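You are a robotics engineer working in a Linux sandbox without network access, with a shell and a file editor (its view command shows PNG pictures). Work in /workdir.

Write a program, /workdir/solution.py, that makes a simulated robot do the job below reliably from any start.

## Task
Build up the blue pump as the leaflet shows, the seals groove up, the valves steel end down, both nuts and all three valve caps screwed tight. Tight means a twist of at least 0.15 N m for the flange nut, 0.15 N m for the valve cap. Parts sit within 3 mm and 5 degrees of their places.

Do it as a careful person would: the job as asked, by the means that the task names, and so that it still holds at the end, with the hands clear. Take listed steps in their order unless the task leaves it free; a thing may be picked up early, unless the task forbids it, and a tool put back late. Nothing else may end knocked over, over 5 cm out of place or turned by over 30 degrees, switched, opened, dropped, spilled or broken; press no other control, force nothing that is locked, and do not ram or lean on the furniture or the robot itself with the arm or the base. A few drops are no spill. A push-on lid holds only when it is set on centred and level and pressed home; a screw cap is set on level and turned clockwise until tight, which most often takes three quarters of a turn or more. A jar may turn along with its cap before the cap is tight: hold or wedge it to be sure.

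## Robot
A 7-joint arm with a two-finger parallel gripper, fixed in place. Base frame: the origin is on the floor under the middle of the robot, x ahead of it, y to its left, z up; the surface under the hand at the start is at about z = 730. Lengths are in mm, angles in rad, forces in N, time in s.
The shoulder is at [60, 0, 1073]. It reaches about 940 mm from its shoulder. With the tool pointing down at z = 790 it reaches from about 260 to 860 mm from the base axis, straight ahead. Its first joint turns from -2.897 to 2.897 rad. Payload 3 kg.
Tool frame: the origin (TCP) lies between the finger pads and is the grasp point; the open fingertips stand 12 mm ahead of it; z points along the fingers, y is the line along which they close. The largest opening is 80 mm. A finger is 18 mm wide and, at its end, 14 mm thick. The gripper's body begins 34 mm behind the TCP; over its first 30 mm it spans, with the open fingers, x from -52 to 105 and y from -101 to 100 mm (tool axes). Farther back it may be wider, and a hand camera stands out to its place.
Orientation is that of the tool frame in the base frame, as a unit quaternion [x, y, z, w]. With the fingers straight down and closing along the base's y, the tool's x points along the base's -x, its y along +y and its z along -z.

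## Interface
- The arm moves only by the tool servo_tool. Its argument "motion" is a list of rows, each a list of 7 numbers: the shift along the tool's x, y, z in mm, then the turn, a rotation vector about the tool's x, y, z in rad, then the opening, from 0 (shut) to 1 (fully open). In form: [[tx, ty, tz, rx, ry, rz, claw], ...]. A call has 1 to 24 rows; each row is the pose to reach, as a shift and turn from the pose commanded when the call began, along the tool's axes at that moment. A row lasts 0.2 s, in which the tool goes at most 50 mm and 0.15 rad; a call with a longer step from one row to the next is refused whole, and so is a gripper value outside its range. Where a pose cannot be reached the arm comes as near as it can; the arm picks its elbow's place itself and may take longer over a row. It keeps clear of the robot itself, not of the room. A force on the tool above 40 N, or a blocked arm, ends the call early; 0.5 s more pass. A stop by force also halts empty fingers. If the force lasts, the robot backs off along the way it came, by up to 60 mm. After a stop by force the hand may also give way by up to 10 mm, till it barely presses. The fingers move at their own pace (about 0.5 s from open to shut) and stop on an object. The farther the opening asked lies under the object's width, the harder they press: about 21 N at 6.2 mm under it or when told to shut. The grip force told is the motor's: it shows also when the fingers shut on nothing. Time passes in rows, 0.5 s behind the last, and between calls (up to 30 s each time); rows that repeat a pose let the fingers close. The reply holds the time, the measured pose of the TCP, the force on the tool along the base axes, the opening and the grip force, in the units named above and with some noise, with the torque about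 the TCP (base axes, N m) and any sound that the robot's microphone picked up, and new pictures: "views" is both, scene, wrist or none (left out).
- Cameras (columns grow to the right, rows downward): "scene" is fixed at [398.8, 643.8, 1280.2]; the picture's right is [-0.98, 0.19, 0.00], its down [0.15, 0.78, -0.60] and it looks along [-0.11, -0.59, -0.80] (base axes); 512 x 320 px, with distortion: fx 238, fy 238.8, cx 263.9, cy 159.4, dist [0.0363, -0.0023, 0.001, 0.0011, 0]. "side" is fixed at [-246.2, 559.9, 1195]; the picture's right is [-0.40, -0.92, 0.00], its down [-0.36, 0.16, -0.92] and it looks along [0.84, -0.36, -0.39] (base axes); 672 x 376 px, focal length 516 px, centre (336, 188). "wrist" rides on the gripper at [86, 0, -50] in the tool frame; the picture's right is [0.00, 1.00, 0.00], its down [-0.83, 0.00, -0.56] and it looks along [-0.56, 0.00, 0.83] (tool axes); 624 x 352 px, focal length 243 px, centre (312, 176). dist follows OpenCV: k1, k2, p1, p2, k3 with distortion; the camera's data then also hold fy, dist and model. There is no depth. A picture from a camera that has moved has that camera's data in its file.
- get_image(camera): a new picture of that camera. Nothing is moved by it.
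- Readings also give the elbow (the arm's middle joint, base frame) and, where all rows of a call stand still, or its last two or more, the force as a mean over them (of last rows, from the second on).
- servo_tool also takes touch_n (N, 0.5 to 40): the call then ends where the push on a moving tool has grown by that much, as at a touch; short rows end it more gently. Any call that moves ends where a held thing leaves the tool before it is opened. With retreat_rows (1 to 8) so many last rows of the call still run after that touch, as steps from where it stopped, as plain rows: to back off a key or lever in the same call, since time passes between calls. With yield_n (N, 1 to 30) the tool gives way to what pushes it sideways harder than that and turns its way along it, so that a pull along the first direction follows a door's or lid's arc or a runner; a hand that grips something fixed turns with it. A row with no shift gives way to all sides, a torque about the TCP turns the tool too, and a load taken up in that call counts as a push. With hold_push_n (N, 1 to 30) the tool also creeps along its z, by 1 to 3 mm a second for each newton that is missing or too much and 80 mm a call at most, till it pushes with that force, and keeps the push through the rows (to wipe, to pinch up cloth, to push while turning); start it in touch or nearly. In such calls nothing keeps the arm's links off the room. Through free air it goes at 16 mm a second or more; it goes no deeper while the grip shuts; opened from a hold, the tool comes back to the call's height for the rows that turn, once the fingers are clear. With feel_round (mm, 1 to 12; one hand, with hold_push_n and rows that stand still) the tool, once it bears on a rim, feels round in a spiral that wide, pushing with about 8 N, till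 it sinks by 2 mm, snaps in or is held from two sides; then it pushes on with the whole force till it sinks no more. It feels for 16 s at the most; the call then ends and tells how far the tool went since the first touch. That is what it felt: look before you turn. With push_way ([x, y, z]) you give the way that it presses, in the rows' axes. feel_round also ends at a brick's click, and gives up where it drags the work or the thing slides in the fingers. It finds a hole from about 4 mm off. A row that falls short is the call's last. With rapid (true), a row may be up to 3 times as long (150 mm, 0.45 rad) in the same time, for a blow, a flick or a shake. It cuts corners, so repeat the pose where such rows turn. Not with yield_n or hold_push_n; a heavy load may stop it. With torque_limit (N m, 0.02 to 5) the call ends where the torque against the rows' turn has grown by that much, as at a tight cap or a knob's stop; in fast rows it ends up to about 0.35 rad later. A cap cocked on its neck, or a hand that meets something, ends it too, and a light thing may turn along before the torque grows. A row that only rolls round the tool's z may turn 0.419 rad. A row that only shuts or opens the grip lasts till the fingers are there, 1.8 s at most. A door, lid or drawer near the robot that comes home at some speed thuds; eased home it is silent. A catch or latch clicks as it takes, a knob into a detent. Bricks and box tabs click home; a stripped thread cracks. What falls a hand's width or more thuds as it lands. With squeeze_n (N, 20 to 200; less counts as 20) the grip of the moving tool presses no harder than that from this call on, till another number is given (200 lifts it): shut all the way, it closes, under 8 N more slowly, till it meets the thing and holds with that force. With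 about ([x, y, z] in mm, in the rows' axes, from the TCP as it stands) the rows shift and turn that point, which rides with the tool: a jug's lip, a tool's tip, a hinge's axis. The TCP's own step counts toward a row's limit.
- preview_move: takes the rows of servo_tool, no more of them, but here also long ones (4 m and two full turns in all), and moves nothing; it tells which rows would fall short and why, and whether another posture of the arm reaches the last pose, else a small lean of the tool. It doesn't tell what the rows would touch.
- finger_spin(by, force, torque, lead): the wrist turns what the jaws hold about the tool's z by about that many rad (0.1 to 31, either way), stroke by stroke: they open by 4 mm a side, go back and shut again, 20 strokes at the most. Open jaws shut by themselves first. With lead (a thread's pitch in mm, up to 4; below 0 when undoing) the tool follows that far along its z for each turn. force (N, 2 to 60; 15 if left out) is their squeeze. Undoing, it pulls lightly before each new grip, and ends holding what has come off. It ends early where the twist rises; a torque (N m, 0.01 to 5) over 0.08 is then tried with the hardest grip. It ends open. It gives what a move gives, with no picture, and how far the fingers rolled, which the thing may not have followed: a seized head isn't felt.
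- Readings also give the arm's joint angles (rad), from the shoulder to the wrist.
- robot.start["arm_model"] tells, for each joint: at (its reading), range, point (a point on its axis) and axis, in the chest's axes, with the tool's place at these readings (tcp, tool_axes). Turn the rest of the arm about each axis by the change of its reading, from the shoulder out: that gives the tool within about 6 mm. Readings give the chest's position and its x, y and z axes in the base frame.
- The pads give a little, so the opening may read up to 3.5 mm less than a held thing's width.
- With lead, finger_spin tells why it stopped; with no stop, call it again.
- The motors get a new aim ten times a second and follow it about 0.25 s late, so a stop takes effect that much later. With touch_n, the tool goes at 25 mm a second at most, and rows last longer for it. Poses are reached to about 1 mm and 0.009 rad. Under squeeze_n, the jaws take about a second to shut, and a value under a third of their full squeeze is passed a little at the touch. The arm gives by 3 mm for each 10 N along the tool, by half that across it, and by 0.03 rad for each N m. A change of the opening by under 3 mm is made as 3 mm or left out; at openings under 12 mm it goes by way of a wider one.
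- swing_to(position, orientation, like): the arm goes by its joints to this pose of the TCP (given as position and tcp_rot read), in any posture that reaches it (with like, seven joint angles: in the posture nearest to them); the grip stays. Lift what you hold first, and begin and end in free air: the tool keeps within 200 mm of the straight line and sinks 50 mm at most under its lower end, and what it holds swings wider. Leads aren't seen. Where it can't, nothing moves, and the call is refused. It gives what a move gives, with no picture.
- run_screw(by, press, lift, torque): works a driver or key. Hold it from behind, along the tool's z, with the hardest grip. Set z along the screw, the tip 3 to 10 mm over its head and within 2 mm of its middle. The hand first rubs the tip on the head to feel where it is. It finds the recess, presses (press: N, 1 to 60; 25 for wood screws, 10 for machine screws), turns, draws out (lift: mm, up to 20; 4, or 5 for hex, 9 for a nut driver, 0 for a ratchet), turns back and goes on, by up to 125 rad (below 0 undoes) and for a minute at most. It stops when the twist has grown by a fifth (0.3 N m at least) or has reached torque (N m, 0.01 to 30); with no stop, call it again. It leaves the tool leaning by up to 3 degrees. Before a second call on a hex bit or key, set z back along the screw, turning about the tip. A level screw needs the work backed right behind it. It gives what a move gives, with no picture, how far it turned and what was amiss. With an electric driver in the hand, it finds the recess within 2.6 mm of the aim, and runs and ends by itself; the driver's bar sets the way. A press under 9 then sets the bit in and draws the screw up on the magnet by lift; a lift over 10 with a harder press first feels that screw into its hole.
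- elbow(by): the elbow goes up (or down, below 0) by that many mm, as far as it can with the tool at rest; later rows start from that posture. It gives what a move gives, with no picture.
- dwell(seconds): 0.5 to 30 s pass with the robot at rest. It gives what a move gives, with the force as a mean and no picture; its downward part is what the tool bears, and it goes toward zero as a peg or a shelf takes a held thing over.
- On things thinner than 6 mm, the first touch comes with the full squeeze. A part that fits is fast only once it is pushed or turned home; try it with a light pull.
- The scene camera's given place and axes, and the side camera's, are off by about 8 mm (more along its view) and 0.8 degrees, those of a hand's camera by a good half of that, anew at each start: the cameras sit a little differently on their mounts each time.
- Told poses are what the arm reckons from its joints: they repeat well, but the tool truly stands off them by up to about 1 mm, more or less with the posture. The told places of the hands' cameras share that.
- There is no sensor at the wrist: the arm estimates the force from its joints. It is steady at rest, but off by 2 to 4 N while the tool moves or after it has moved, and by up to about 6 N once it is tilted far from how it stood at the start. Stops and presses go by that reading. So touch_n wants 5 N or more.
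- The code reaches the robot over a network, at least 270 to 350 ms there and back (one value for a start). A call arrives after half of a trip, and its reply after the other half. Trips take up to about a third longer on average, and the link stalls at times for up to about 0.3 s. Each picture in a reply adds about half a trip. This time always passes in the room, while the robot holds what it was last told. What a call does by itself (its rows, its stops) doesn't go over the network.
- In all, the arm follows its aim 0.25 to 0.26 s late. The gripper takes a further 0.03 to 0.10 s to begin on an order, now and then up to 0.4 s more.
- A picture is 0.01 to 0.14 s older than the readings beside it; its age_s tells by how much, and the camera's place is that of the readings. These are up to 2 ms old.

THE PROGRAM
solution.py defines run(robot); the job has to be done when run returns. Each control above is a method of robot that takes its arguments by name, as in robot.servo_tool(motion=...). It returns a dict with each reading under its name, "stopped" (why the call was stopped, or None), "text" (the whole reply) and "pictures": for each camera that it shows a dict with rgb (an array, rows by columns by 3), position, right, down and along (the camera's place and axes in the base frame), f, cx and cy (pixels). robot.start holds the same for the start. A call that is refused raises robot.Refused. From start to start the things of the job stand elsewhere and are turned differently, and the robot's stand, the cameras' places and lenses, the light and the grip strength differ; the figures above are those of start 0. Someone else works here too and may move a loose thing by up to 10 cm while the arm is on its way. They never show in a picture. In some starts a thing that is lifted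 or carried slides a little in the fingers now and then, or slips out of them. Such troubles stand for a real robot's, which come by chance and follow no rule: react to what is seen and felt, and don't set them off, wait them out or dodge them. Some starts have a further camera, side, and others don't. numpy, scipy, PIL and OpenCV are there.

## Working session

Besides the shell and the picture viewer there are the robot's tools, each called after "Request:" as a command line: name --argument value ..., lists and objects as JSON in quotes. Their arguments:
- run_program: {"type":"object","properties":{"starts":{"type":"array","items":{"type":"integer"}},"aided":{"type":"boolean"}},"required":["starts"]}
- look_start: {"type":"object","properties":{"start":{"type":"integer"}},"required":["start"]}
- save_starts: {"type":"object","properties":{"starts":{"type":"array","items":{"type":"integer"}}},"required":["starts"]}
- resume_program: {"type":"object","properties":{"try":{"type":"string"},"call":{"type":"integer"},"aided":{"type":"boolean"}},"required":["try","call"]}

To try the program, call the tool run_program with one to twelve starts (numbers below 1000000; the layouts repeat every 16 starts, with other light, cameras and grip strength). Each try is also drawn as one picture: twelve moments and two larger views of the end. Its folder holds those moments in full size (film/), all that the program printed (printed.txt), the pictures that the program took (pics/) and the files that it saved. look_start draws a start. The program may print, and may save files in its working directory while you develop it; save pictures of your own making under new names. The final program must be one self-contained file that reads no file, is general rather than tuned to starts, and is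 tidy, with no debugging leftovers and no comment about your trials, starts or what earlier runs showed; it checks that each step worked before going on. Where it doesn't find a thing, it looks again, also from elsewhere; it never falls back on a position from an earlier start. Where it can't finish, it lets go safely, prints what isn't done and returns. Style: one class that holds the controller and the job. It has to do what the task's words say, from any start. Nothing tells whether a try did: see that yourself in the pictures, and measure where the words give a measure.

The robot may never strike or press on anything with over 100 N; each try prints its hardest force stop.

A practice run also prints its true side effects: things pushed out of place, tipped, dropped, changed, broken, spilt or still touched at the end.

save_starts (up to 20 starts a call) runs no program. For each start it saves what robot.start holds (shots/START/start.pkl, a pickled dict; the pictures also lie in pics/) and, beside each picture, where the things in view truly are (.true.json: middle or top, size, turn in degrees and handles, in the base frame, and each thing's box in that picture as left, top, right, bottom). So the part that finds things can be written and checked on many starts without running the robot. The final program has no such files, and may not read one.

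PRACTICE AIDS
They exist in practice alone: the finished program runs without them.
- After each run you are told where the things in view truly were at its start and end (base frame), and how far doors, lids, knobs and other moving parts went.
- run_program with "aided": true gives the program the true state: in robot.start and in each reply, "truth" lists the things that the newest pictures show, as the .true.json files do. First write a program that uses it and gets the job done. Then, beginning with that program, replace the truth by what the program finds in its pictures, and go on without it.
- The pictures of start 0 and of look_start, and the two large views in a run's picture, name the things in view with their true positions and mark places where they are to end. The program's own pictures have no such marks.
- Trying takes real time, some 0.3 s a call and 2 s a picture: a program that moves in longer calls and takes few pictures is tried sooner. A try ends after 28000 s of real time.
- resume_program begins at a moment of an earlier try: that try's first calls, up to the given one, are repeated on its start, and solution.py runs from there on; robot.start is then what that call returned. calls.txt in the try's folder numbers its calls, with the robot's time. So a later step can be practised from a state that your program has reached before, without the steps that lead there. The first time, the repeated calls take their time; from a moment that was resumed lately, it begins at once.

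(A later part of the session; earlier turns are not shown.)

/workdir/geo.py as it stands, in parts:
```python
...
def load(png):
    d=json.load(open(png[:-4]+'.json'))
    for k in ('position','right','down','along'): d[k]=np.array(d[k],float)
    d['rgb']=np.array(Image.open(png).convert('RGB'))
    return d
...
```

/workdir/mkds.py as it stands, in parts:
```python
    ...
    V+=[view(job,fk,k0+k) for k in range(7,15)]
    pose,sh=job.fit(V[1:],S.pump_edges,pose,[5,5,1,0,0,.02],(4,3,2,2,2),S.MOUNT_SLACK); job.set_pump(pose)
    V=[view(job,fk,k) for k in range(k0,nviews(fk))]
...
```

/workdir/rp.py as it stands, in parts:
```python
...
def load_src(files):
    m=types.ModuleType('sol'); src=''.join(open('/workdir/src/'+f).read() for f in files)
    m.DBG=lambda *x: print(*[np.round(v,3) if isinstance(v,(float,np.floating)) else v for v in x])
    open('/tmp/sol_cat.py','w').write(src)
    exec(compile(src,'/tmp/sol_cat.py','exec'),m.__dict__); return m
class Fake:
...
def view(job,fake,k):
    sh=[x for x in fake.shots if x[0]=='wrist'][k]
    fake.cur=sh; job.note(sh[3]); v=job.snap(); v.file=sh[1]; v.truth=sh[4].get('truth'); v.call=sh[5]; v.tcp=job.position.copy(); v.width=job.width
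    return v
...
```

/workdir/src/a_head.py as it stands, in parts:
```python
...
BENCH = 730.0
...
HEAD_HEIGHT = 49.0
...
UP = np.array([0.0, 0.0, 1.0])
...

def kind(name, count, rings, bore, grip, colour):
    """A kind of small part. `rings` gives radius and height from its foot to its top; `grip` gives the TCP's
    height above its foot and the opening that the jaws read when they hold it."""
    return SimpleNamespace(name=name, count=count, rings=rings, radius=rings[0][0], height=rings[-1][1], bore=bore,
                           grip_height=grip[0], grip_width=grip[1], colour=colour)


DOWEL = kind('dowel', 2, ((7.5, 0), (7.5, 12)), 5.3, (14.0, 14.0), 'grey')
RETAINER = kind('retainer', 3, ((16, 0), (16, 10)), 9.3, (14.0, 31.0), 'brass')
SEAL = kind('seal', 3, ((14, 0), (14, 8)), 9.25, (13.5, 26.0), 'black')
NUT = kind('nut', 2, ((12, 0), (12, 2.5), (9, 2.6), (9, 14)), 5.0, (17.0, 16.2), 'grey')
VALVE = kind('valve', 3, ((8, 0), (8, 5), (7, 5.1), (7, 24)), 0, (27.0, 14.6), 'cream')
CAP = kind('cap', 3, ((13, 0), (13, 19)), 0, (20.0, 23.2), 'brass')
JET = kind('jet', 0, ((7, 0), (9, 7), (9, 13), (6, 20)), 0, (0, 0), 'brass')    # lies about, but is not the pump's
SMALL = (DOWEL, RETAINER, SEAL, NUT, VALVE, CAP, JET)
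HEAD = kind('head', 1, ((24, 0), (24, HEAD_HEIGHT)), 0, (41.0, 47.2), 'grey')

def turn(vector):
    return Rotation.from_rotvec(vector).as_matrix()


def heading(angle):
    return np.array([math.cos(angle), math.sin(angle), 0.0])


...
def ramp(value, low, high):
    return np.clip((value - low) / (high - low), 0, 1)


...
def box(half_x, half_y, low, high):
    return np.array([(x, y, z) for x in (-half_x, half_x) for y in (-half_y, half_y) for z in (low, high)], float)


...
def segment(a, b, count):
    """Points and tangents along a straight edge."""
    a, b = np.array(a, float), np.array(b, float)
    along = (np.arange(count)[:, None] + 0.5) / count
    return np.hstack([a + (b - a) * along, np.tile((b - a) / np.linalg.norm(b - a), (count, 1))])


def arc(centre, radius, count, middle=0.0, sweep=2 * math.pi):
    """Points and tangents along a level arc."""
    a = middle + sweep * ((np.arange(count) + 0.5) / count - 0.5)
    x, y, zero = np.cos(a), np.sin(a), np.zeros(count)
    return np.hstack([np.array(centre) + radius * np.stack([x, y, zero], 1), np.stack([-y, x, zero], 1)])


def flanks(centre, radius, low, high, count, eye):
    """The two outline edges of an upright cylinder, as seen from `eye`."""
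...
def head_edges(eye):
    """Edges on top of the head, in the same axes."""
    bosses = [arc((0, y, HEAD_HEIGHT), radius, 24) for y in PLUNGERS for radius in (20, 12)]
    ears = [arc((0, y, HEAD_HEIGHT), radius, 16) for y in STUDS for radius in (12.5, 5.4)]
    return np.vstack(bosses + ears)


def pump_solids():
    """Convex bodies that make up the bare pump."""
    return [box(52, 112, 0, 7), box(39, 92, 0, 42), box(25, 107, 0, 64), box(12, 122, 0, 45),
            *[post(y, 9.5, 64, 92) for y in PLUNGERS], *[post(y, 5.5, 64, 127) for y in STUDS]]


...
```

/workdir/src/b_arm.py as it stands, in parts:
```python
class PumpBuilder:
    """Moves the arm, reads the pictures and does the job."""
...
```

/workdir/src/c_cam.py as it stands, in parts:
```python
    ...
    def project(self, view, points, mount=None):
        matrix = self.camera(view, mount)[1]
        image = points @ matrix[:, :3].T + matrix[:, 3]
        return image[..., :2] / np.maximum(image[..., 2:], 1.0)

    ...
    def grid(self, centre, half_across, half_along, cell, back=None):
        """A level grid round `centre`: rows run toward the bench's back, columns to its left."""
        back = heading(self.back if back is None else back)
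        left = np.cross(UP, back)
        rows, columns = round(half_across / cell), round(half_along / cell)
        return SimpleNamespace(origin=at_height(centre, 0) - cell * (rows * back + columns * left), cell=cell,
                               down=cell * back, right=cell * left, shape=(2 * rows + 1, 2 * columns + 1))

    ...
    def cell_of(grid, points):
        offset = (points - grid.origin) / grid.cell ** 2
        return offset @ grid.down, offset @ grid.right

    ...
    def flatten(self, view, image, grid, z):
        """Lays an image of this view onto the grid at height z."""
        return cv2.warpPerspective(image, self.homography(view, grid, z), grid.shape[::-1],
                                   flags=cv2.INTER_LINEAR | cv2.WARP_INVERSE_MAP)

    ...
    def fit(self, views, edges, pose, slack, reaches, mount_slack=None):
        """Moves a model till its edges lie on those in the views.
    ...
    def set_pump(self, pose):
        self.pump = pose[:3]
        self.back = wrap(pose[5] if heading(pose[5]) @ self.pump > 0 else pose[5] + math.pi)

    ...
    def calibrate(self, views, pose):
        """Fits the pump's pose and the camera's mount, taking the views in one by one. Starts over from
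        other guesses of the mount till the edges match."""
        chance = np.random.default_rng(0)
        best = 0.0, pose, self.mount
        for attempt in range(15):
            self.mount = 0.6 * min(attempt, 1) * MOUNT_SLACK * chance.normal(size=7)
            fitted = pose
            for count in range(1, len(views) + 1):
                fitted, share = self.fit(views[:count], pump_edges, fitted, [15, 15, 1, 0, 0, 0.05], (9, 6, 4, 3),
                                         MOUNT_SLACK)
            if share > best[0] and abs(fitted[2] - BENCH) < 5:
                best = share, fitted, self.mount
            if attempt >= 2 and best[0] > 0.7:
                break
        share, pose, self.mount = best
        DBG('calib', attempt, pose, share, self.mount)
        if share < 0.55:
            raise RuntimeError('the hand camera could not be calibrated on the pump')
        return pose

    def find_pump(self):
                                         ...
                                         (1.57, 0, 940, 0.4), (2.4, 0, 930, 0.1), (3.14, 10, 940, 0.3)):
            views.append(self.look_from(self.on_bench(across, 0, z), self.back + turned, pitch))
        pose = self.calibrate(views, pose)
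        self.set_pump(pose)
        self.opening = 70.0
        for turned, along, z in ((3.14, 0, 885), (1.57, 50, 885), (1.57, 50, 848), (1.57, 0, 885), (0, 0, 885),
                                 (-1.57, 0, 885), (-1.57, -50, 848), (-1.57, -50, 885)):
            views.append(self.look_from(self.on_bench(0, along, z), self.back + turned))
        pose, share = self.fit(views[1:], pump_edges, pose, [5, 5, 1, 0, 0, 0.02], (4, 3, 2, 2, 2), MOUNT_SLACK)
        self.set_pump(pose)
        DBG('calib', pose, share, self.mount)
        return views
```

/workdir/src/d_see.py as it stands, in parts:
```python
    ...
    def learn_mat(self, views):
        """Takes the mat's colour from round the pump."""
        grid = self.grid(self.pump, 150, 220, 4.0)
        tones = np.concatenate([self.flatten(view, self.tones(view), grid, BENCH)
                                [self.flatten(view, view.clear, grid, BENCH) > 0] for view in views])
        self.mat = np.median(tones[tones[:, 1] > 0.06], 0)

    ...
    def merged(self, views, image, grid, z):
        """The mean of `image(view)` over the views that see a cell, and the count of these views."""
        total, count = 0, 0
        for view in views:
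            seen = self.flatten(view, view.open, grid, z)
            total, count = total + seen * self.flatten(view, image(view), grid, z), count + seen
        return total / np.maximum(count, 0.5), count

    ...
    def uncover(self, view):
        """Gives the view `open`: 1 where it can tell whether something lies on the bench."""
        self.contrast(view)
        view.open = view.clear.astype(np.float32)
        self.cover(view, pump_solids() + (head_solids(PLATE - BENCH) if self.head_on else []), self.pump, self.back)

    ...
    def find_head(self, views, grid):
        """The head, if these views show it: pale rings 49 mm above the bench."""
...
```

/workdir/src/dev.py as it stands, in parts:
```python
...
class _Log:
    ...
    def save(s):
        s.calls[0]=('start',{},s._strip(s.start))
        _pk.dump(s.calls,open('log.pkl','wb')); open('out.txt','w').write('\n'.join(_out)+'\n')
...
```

View /workdir/v/m.png

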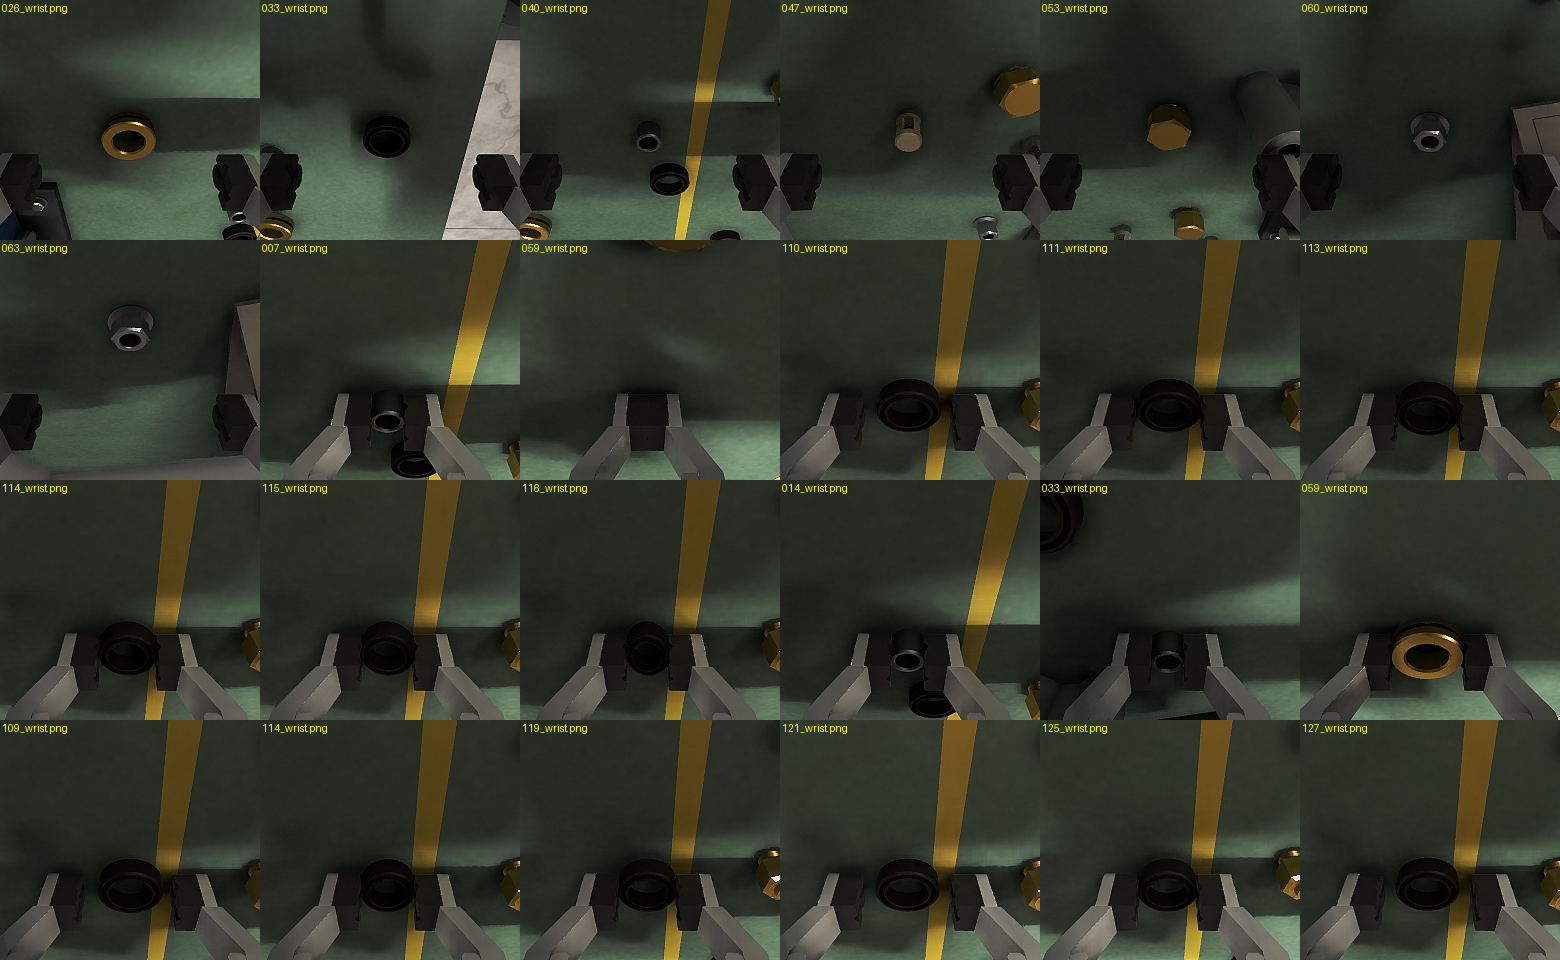

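```bash
cd /workdir && cat > t10.py <<'EOF'
from rp import *
S=load_src(['a_head.py','b_arm.py','c_cam.py','d_see.py'])
D=pickle.load(open('v/ds.pkl','rb')); ims=[]
for s in (0,1,12):
    d=D[s]
    job=S.PumpBuilder(Fake(d['run'])); job.set_pump(d['pose']); job.mount=d['mount']; job.head_on=False
    V=d['views'][1:7]+d['views'][15:]
    job.learn_mat(V[:6]); job.bench=job.grid(job.pump,350,440,2.0)
    for v in V: job.uncover(v)
    print(d['truth'][0]); job.find_head(V,job.bench)
    pale,_=job.merged(V,lambda view: np.clip(view.tone[..., 0], -0.5, 0.6) * view.solid - S.ramp(view.tone[..., 2], 0.25, 0.5),job.bench,779)
    ims.append((S.ramp(pale,-.6,.6)*255).astype(np.uint8)[::-1,::-1])
Image.fromarray(np.hstack(ims)).save('v/m.png')
EOF
python3 t10.py | awk 'NR%9<4'
```

```text
{'name': 'alloy pump head', 'centre': [457.0, 164.0, 755.0], 'size': [210.0, 48.0, 49.0], 'yaw': -46.0, 'tilt': 0, 'foot_top_z': [730.0, 779.0]}
head 0.441 [456.851 167.076 730.      0.      0.      0.762] 0.417
head 0.364 [220.616 603.244 730.      0.      0.      0.964] 0.343
head 0.336 [223.919 601.326 730.      0.      0.      1.025] 0.304
{'name': 'alloy pump head', 'centre': [484.0, -130.0, 755.0], 'size': [210.0, 48.0, 49.0], 'yaw': 79.0, 'tilt': 0, 'foot_top_z': [730.0, 779.0]}
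head 0.582 [ 484.069 -128.869  730.       0.       0.      -0.183] 0.674
{'name': 'alloy pump head', 'centre': [360.0, 151.0, 755.0], 'size': [210.0, 48.0, 49.0], 'yaw': -65.0, 'tilt': 0, 'foot_top_z': [730.0, 779.0]}
```

View /workdir/v/m.png

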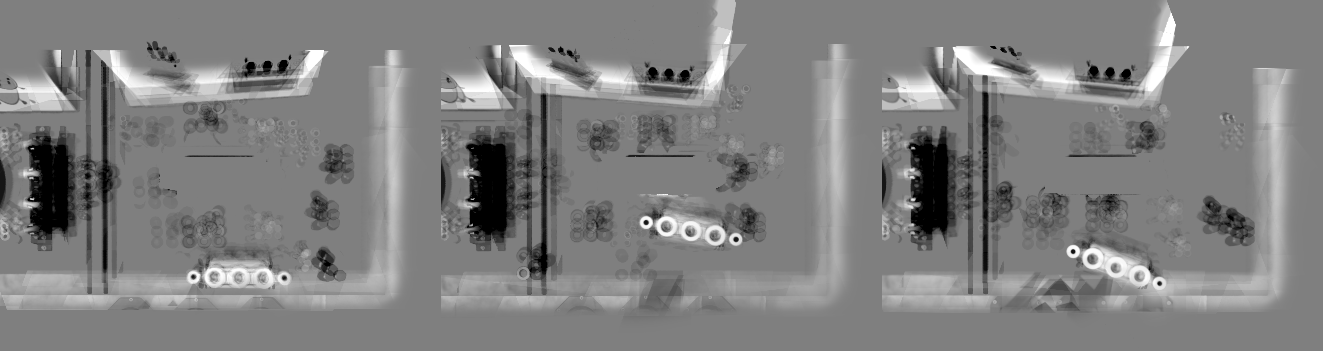

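```bash
cd /workdir && cat > t10.py <<'EOF'
from rp import *
S=load_src(['a_head.py','b_arm.py','c_cam.py','d_see.py'])
D=pickle.load(open('v/ds.pkl','rb')); ims=[]
for s in (0,1,2):
    d=D[s]
    job=S.PumpBuilder(Fake(d['run'])); job.set_pump(d['pose']); job.mount=d['mount']; job.head_on=False
    V=d['views'][1:7]+d['views'][15:]
    t=d['truth'][0]; c=np.array(t['centre']); c[2]=730; yaw=np.radians(t['yaw']+90)
    pose,sh=job.fit(V,S.head_edges,[*c,0,0,yaw],[5,5,5,0,0,.06],(3,2,2)); print(pose-[*c,0,0,yaw],sh)
    V.sort(key=lambda v:np.hypot(*(v.eye-c)[:2]))
    g=job.grid(c,32,115,0.2,back=yaw)
    for v in V[:1]:
        im=job.flatten(v,v.rgb,g,779).copy()
        E=S.head_edges(None)[:,:3]@S.turn(yaw*S.UP).T+c
        for r,cc in zip(*job.cell_of(g,E)): cv2.circle(im,(int(cc),int(r)),2,(255,0,0),-1)
        ims.append(im)
Image.fromarray(np.vstack(ims)).save('v/m.png')
EOF
python3 t10.py
```

```text
[-0.659  0.135 -3.114  0.     0.     0.004] 0.874766355140187
[-0.372  0.696 -1.818  0.     0.     0.007] 0.9181391994230076
[-0.65   0.37  -1.304  0.     0.    -0.002] 0.9053191489361702
```

View /workdir/v/m.png

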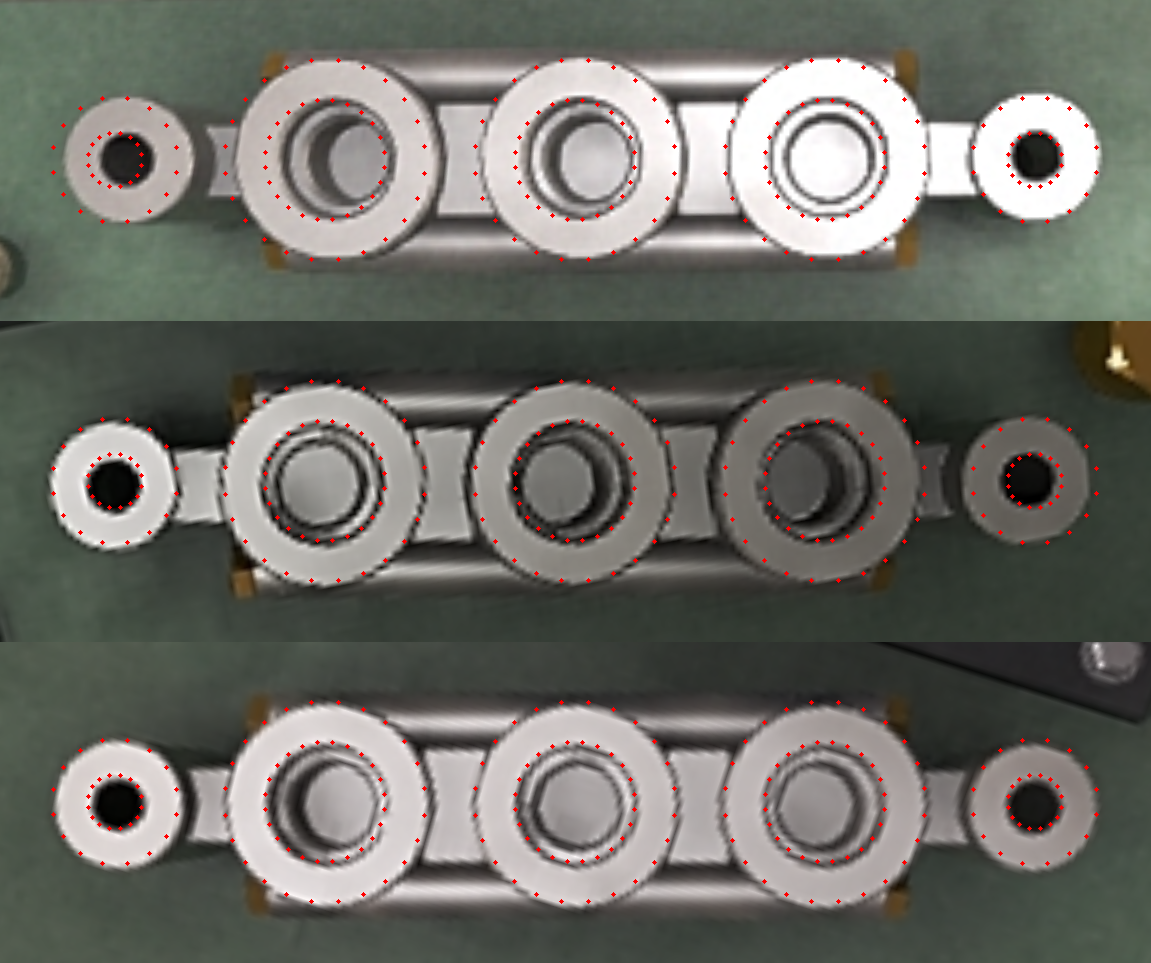

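```bash
cd /workdir && python3 - <<'EOF'
s=open('src/c_cam.py').read()
s=s.replace("[15, 15, 1, 0, 0, 0.05], (9, 6, 4, 3),","[15, 15, 0, 0, 0, 0.05], (9, 6, 4, 3),").replace("if share > best[0] and abs(fitted[2] - BENCH) < 5:","if share > best[0]:").replace("[5, 5, 1, 0, 0, 0.02], (4, 3, 2, 2, 2)","[5, 5, 0, 0, 0, 0.02], (4, 3, 2, 2, 2)")
open('src/c_cam.py','w').write(s)
s=open('src/a_head.py').read()
s=s.replace("arc((0, y, HEAD_HEIGHT), radius","arc((0, y, HEAD_HEIGHT - 1.5), radius").replace("box(39, 92, 0, 42)","box(40, 92, 0, 48)")
open('src/a_head.py','w').write(s)
s=open('mkds.py').read().replace("[5,5,1,0,0,.02]","[5,5,0,0,0,.02]"); open('mkds.py','w').write(s)
EOF
python3 mkds.py | cut -c1-42 | paste - - - -; python3 t9.py
```

```text
0 [575.117 336.179 730.   ] 45.1 0.85 27 {	1 [595.017 -69.6   730.   ] 0.1 0.82 27 {'	2 [ 406.068 -505.22   730.   ] -45.2 0.79 	3 [505.801 336.162 730.   ] 45.1 0.82 27 {
4 [471.097 370.847 730.   ] 45.1 0.76 27 {	5 [ 595.485 -168.653  730.   ] 0.1 0.81 27	6 [ 442.504 -470.456  730.   ] -45.0 0.78 	7 [495.389 -70.282 730.   ] -0.0 0.74 27 {
8 [434.94  406.908 730.   ] 45.0 0.79 27 {	9 [320.462 544.392 730.   ] 89.8 0.74 27 {	10 [ 544.798 -170.325  730.   ] -0.1 0.85 	11 [470.515 371.311 730.   ] 45.1 0.85 27 
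12 [470.253 300.915 730.   ] 45.1 0.71 27 	13 [399.828 371.643 730.   ] 45.1 0.86 27 	14 [541.992 299.894 730.   ] 45.0 0.78 27 	15 [541.471 371.314 730.   ] 45.0 0.78 27 
{}			
no witness ?
0 head err [-0.519  0.4  ] 0.2 19 miss [] 1.7
1 head err [-0.228  0.806] 0.4 20 miss [] 1.8
no witness ?
2 head err [-0.645  0.344] -0.1 19 miss [] 1.7
3 head err [0.455 0.588] 0.4 19 miss [] 1.7
no witness ?
4 head err [ 1.176 -0.32 ] 0.2 19 miss [] 1.8
5 head err [0.999 0.882] 0.5 18 miss [] 1.8
no witness ?
no witness ?
6 head err [ 0.336 -0.779] 0.1 20 miss [] 1.8
7 head err [ 0.445 -0.061] 0.2 19 miss [] 1.8
8 head err [0.311 0.385] -0.0 20 miss [] 1.8
9 head err [-0.012 -0.29 ] -0.6 18 miss [] 1.8
10 head err [-0.428 -0.78 ] 0.4 18 miss [] 1.7
no witness ?
11 head err [0.54  0.242] -0.1 20 miss [] 1.8
no witness ?
12 head err [ 0.309 -0.235] -0.1 20 miss [] 1.8
no witness ?
no witness ?
13 head err [0.555 0.683] 0.5 21 miss [] 1.8
14 head err [ 1.658 -0.526] -0.1 18 miss [] 1.7
no witness ?
15 head err [0.723 0.572] 0.3 19 miss [] 1.8
```

View /workdir/v/m.png

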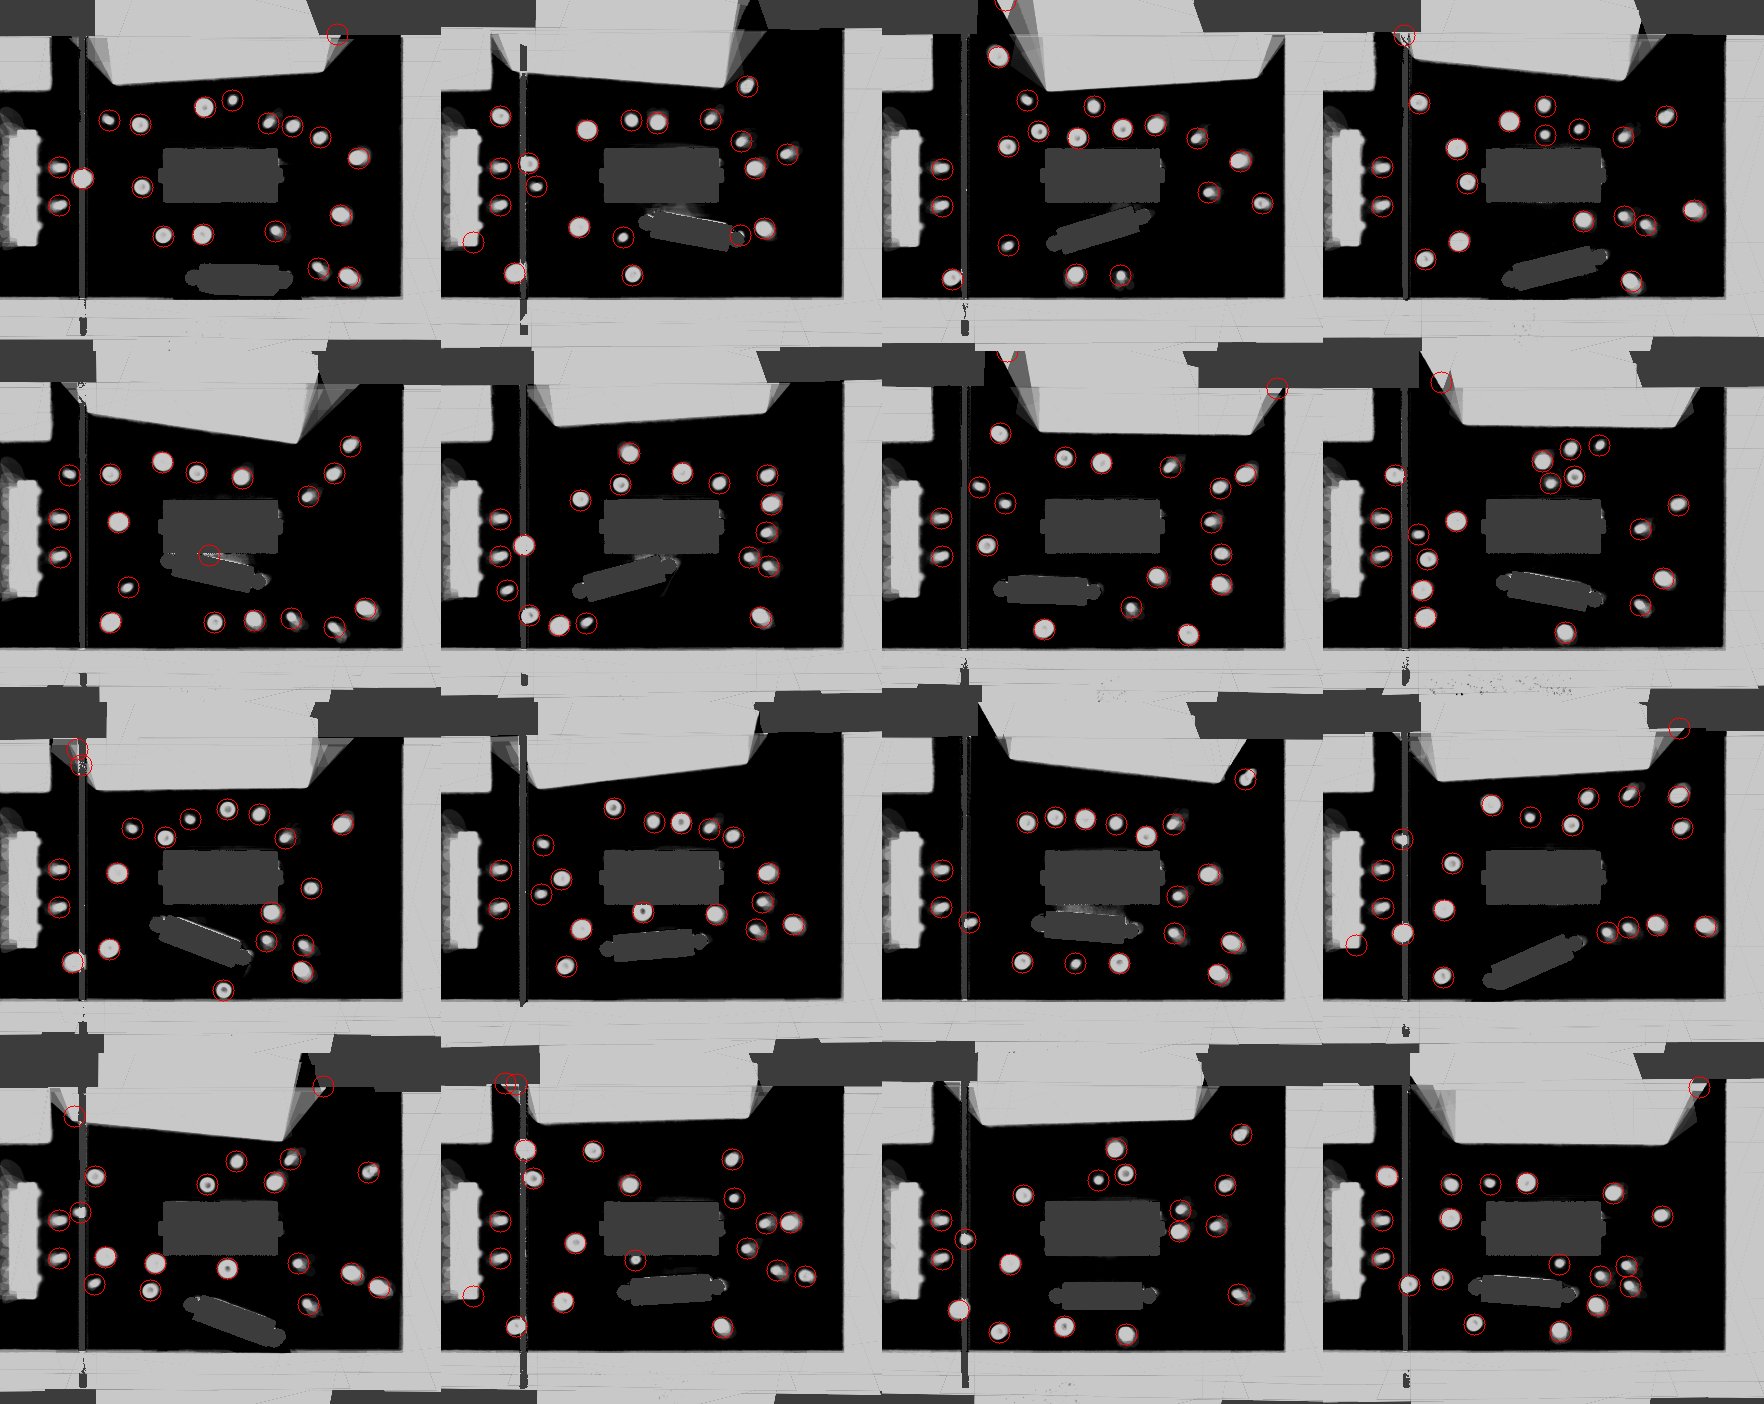

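```bash
cd /workdir && cat > t11.py <<'EOF'
import pickle,numpy as np,collections
np.set_printoptions(precision=2,suppress=True,linewidth=200)
F=pickle.load(open('v/F.pkl','rb')); N=['dowel','retainer','seal','nut','valve','cap','jet']
C=collections.defaultdict(list)
for s,n,b,c,w,G,k,ring,mid in F:
    g=np.array([x[0] for x in G]); 
    C[n,N[k]].append([w,g.max(),np.sort(g)[-2]/g.max(),np.hypot(*(G[k][1]-c)[:2]),*ring,*mid])
for k in sorted(C):
    a=np.array(C[k]); print(k,len(a)); print('   ',a.min(0)); print('   ',a.max(0))
EOF
python3 t11.py
```

```text
('?', 'cap') 18
    [  1.   258.36   0.87  48.01  -0.21  -0.16   0.09  -0.21  -0.17   0.1 ]
    [   8.   1246.73    1.    217.58    0.83    0.09    1.1     0.83    0.1     1.12]
('?', 'dowel') 1
    [ 3.   25.43  0.72 50.5  -0.33  0.01  0.02 -0.23  0.01  0.02]
    [ 3.   25.43  0.72 50.5  -0.33  0.01  0.02 -0.23  0.01  0.02]
('?', 'jet') 32
    [  8.   453.52   0.9   42.73  -0.16   0.     0.72  -0.29   0.02   0.78]
    [  8.   489.71   0.95 148.58   0.46   0.08   0.91   0.42   0.11   0.98]
('?', 'retainer') 4
    [  1.   517.32   0.89 102.37  -0.41  -0.13   0.03  -0.39  -0.19   0.04]
    [  7.   830.37   0.99 163.92   0.49  -0.09   0.5    0.81  -0.14   0.6 ]
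('cap', 'cap') 34
    [  6.   746.52   0.88   0.23  -0.13   0.02   0.78  -0.13   0.02   0.78]
    [   8.   1004.78    0.99    2.07    0.7     0.1     1.12    0.7     0.11    1.13]
('dowel', 'dowel') 32
    [  8.   168.43   0.38   0.25  -0.49  -0.15  -0.04  -1.62  -0.11  -0.06]
    [  8.   323.79   0.78   3.63   0.19  -0.04   0.33  -0.73  -0.03   0.34]
('nut', 'dowel') 3
    [  8.   434.68   0.99   1.44   0.12  -0.15   0.02  -1.37  -0.09   0.01]
    [  8.   446.3    1.     3.07   0.25  -0.13   0.04  -0.9   -0.03   0.06]
('nut', 'jet') 1
    [  2.   528.42   0.96   7.41  -0.57  -0.14   0.05  -0.61  -0.15   0.05]
    [  2.   528.42   0.96   7.41  -0.57  -0.14   0.05  -0.61  -0.15   0.05]
('nut', 'nut') 28
    [  5.   418.3    0.77   0.05  -0.05  -0.18  -0.02  -1.27  -0.12  -0.04]
    [  8.   517.95   0.98   2.47   0.44  -0.13   0.05  -0.79  -0.02   0.11]
('retainer', 'retainer') 48
    [  5.   838.88   0.78   0.07  -0.1   -0.02   0.23  -1.24  -0.08  -0.  ]
    [   8.   1175.91    0.89    3.51    0.91    0.14    1.     -0.3     0.3     1.49]
('seal', 'cap') 1
    [  7.   541.59   0.98   0.23  -0.51  -0.08   0.02  -0.4   -0.07   0.04]
    [  7.   541.59   0.98   0.23  -0.51  -0.08   0.02  -0.4   -0.07   0.04]
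('seal', 'nut') 3
    [  8.   475.66   0.98   0.26  -1.01  -0.1    0.02  -1.06  -0.09  -0.02]
    [  8.   559.27   1.     2.14  -0.74  -0.06   0.05  -0.57  -0.04   0.01]
('seal', 'seal') 44
    [  6.   512.59   0.89   0.24  -1.35  -0.17   0.05  -1.12  -0.11  -0.05]
    [  8.   797.03   1.     3.45  -0.87  -0.03   0.29  -0.31  -0.01   0.64]
('valve', 'valve') 48
    [  7.   368.03   0.87   0.29   0.77  -0.12   0.25   0.77  -0.12   0.25]
    [  8.   588.64   0.97   2.35   0.9   -0.04   0.4    0.89  -0.04   0.41]
```

```bash
cd /workdir && python3 - <<'EOF'
s=open('src/a_head.py').read()
s=s.replace('''def pump_solids():''','''def hexagon(flats, z):
    corners = [(*(flats / math.sqrt(3) * heading(k * math.pi / 3))[:2], z) for k in range(7)]
    return np.vstack([segment(a, b, 7)[1:-1] for a, b in zip(corners, corners[1:])])


def part_edges(kind, eye):
    """Edges of an upright small part, from the middle of its foot."""
    facing = math.atan2(eye[1], eye[0])
    top = kind.rings[-1][0]
    edges = [hexagon(kind.flats, kind.height) if kind.flats else arc((0, 0, kind.height - 0.3), top, 28),
             arc((0, 0, 0.3), kind.radius, 16, facing, 3.0)]
    if kind.bore:
        edges.append(arc((0, 0, kind.height - 0.3), kind.bore, 20))
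    if not kind.flats and np.hypot(*eye[:2]) > 0.3 * eye[2]:
        edges.append(flanks(np.zeros(2), kind.radius, 1, kind.height - 1, 3, eye))
    return np.vstack(edges)


def pump_solids():''')
s=s.replace("def kind(name, count, rings, bore, grip, colour):","def kind(name, count, rings, bore, flats, grip, colour):").replace("bore=bore,\n                           grip_height","bore=bore,\n                           flats=flats, grip_height")
s=s.replace("5.3, (14.0","5.3, 0, (14.0").replace("9.3, (14.0","9.3, 0, (14.0").replace("9.25, (13.5","9.25, 0, (13.5").replace("5.0, (17.0","5.0, 17, (17.0").replace("0, (27.0","0, 0, (27.0").replace("0, (20.0","0, 24, (20.0").replace("0, (0, 0)","0, 0, (0, 0)").replace("0, (41.0","0, 0, (41.0")
open('src/a_head.py','w').write(s)
EOF
cat > t12.py <<'EOF'
from rp import *
import json,types
S=load_src(['a_head.py','b_arm.py','c_cam.py','d_see.py'])
D=pickle.load(open('v/ds.pkl','rb')); d=D[1]
job=S.PumpBuilder(Fake(d['run'])); job.set_pump(d['pose']); job.mount=d['mount']
NM={'hollow dowel':S.DOWEL,'seal retainer':S.RETAINER,'cup seal':S.SEAL,'flange nut':S.NUT,'cage valve':S.VALVE,'valve cap':S.CAP}
def lv(f):
    j=json.load(open(f[:-4]+'.json')); l,_,r=np.linalg.svd(np.stack([j[k] for k in ('right','down','along')],1))
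    v=types.SimpleNamespace(rgb=np.array(Image.open(f).convert('RGB')),eye=np.array(j['position']),axes=l@r,f=j['f'],centre=np.array([j['cx'],j['cy']])-.5); v.clear=np.ones(v.rgb.shape[:2],np.uint8); return v
ims=[]
for n in (26,33,40,47,53,60):
    v=lv(f'runs/006_start1/pics/{n:03d}_wrist.png')
    t=min(d['truth'][1:],key=lambda t:np.linalg.norm(job.project(v,np.array(t['centre']))-(312,225))); K=NM[t['name']]; c=[*t['centre'][:2],730]
    E=lambda eye:S.part_edges(K,eye)
    pose,sh=max((job.fit([v],E,[*c,0,0,y],[3,3,0,0,0,.3*bool(K.flats)],(3,2,2)) for y in (0,.35,.7)),key=lambda x:x[1])
    print(K.name,pose[:3]-c,np.degrees(pose[5]),t['yaw']%60,sh)
    p=job.project(v,pose[:3]+[0,0,K.height/2]).round().astype(int); z=7
    im=(255*(v.rgb[p[1]-35:p[1]+35,p[0]-35:p[0]+35]/255.)**0.55).astype(np.uint8); im=cv2.resize(im,None,fx=z,fy=z,interpolation=cv2.INTER_CUBIC)
    R=S.turn(pose[5]*S.UP)
    for q in job.project(v,E((v.eye-pose[:3])@R)[:,:3]@R.T+pose[:3]): cv2.circle(im,tuple(((q-p+35.5)*z).astype(int)),2,(255,0,0),-1)
    ims.append(im)
Image.fromarray(np.vstack([np.hstack(ims[:3]),np.hstack(ims[3:])])).save('v/m.png')
EOF
python3 t12.py
```

```text
retainer [-1.256 -0.066  0.   ] 40.10704565915762 15.0 0.6285714285714286
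seal [-0.386 -1.114  0.   ] 0.0 59.0 0.8
dowel [-0.202  0.504  0.   ] 20.05352282957881 27.0 0.6
valve [-1.123  0.158  0.   ] 0.0 48.0 0.9
cap [ 0.365 -0.102  0.   ] 47.869508037140896 47.0 0.5652173913043478
nut [-0.792  0.799  0.   ] 33.1708237299118 10.0 0.6363636363636364
```

View /workdir/v/m.png

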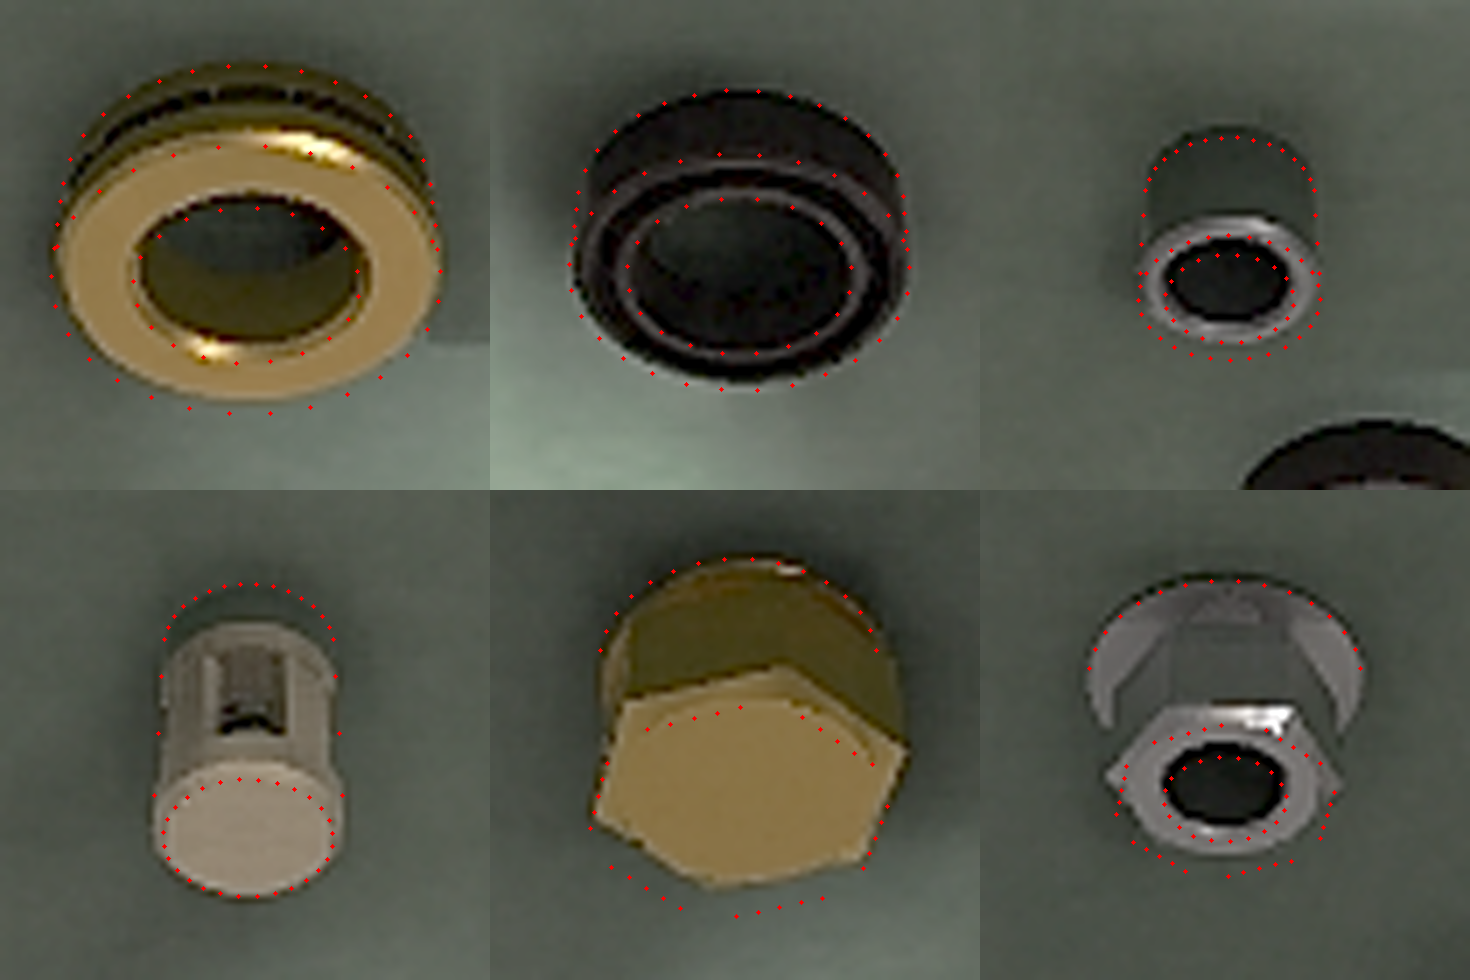

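```bash
cd /workdir && cat >> src/d_see.py <<'EOF'

    def edge_strength(self, view, points, tangents):
        """From 0 to 1: how sharply the picture changes across these bits of edge."""
        if not hasattr(view, 'slopes'):
            logs = np.log(cv2.GaussianBlur(view.rgb.astype(np.float32), (0, 0), 0.7) + 8)
            view.slopes = [cv2.Sobel(logs, -1, dx, 1 - dx, scale=0.125) for dx in (1, 0)]
        pixels = self.project(view, points)
        way = self.project(view, points + 0.1 * tangents) - pixels
        way /= np.linalg.norm(way, axis=-1, keepdims=True) + 1e-9
        gx, gy, clear = [cv2.remap(image, pixels.astype(np.float32), None, cv2.INTER_LINEAR)
                         for image in (*view.slopes, view.clear)]
        across = np.linalg.norm(gx * way[..., 1:] - gy * way[..., :1], axis=-1)
        along = np.linalg.norm(gx * way[..., :1] + gy * way[..., 1:], axis=-1)
        slope = np.maximum(across - along, 0)
        return clear * slope / (slope + 0.08), clear

    def pin(self, views, kind, place, play, yaw=None):
        """The exact place of an upright small part that stands within `play` of `place`, its yaw, and how well
        its edges match."""
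        steps = np.arange(-play, play + 0.1, 0.5)
        shifts = np.array([(x, y, 0) for x in steps for y in steps])
        best = -1,
        for yaw in np.arange(6) * math.pi / 18 if kind.flats else [0.0]:
            axes, total, count = turn(yaw * UP), 0, 1e-6
            for view in views:
                edges = part_edges(kind, (view.eye - place) @ axes)
                strength, clear = self.edge_strength(view, place + shifts[:, None] + edges[:, :3] @ axes.T,
                                                     edges[:, 3:] @ axes.T)
                total, count = total + strength.sum(1), count + np.maximum(clear.sum(1), len(edges) / 2)
            merit = total / count
            if merit.max() > best[0]:
                best = merit.max(), [*(place + shifts[merit.argmax()]), 0, 0, yaw]
        pose, share = self.fit(views, lambda eye: part_edges(kind, eye), best[1],
                               [1, 1, 0, 0, 0, 0.1 * bool(kind.flats)], (1.5, 1.5))
        return pose[:3], pose[5], best[0], share
EOF
python3 - <<'EOF'
s=open('/workdir/t12.py').read()
s=s.replace("    pose,sh=max((job.fit([v],E,[*c,0,0,y],[3,3,0,0,0,.3*bool(K.flats)],(3,2,2)) for y in (0,.35,.7)),key=lambda x:x[1])","    p,y,m,sh=job.pin([v],K,np.array(c),4); pose=np.array([*p,0,0,y]); sh=(m,sh)")
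open('/workdir/t12.py','w').write(s)
EOF
python3 t12.py
```

```text
retainer [-3.141 -0.234  0.   ] 0.0 15.0 (np.float64(0.7856799665670284), np.float64(0.6428571428571429))
seal [-0.352 -1.153  0.   ] 0.0 59.0 (np.float64(0.7791624340857429), np.float64(0.8))
dowel [-2.273  0.314  0.   ] 0.0 27.0 (np.float64(0.8022388205143284), np.float64(0.7))
valve [-1.126  0.13   0.   ] 0.0 48.0 (np.float64(0.6379051538935387), np.float64(0.92))
cap [-3.638  0.566  0.   ] 50.05985417593795 47.0 (np.float64(0.7600457450225717), np.float64(0.8913043478260869))
nut [-3.069  1.421  0.   ] 10.285607021099553 10.0 (np.float64(0.7902271191285534), np.float64(0.7727272727272727))
```

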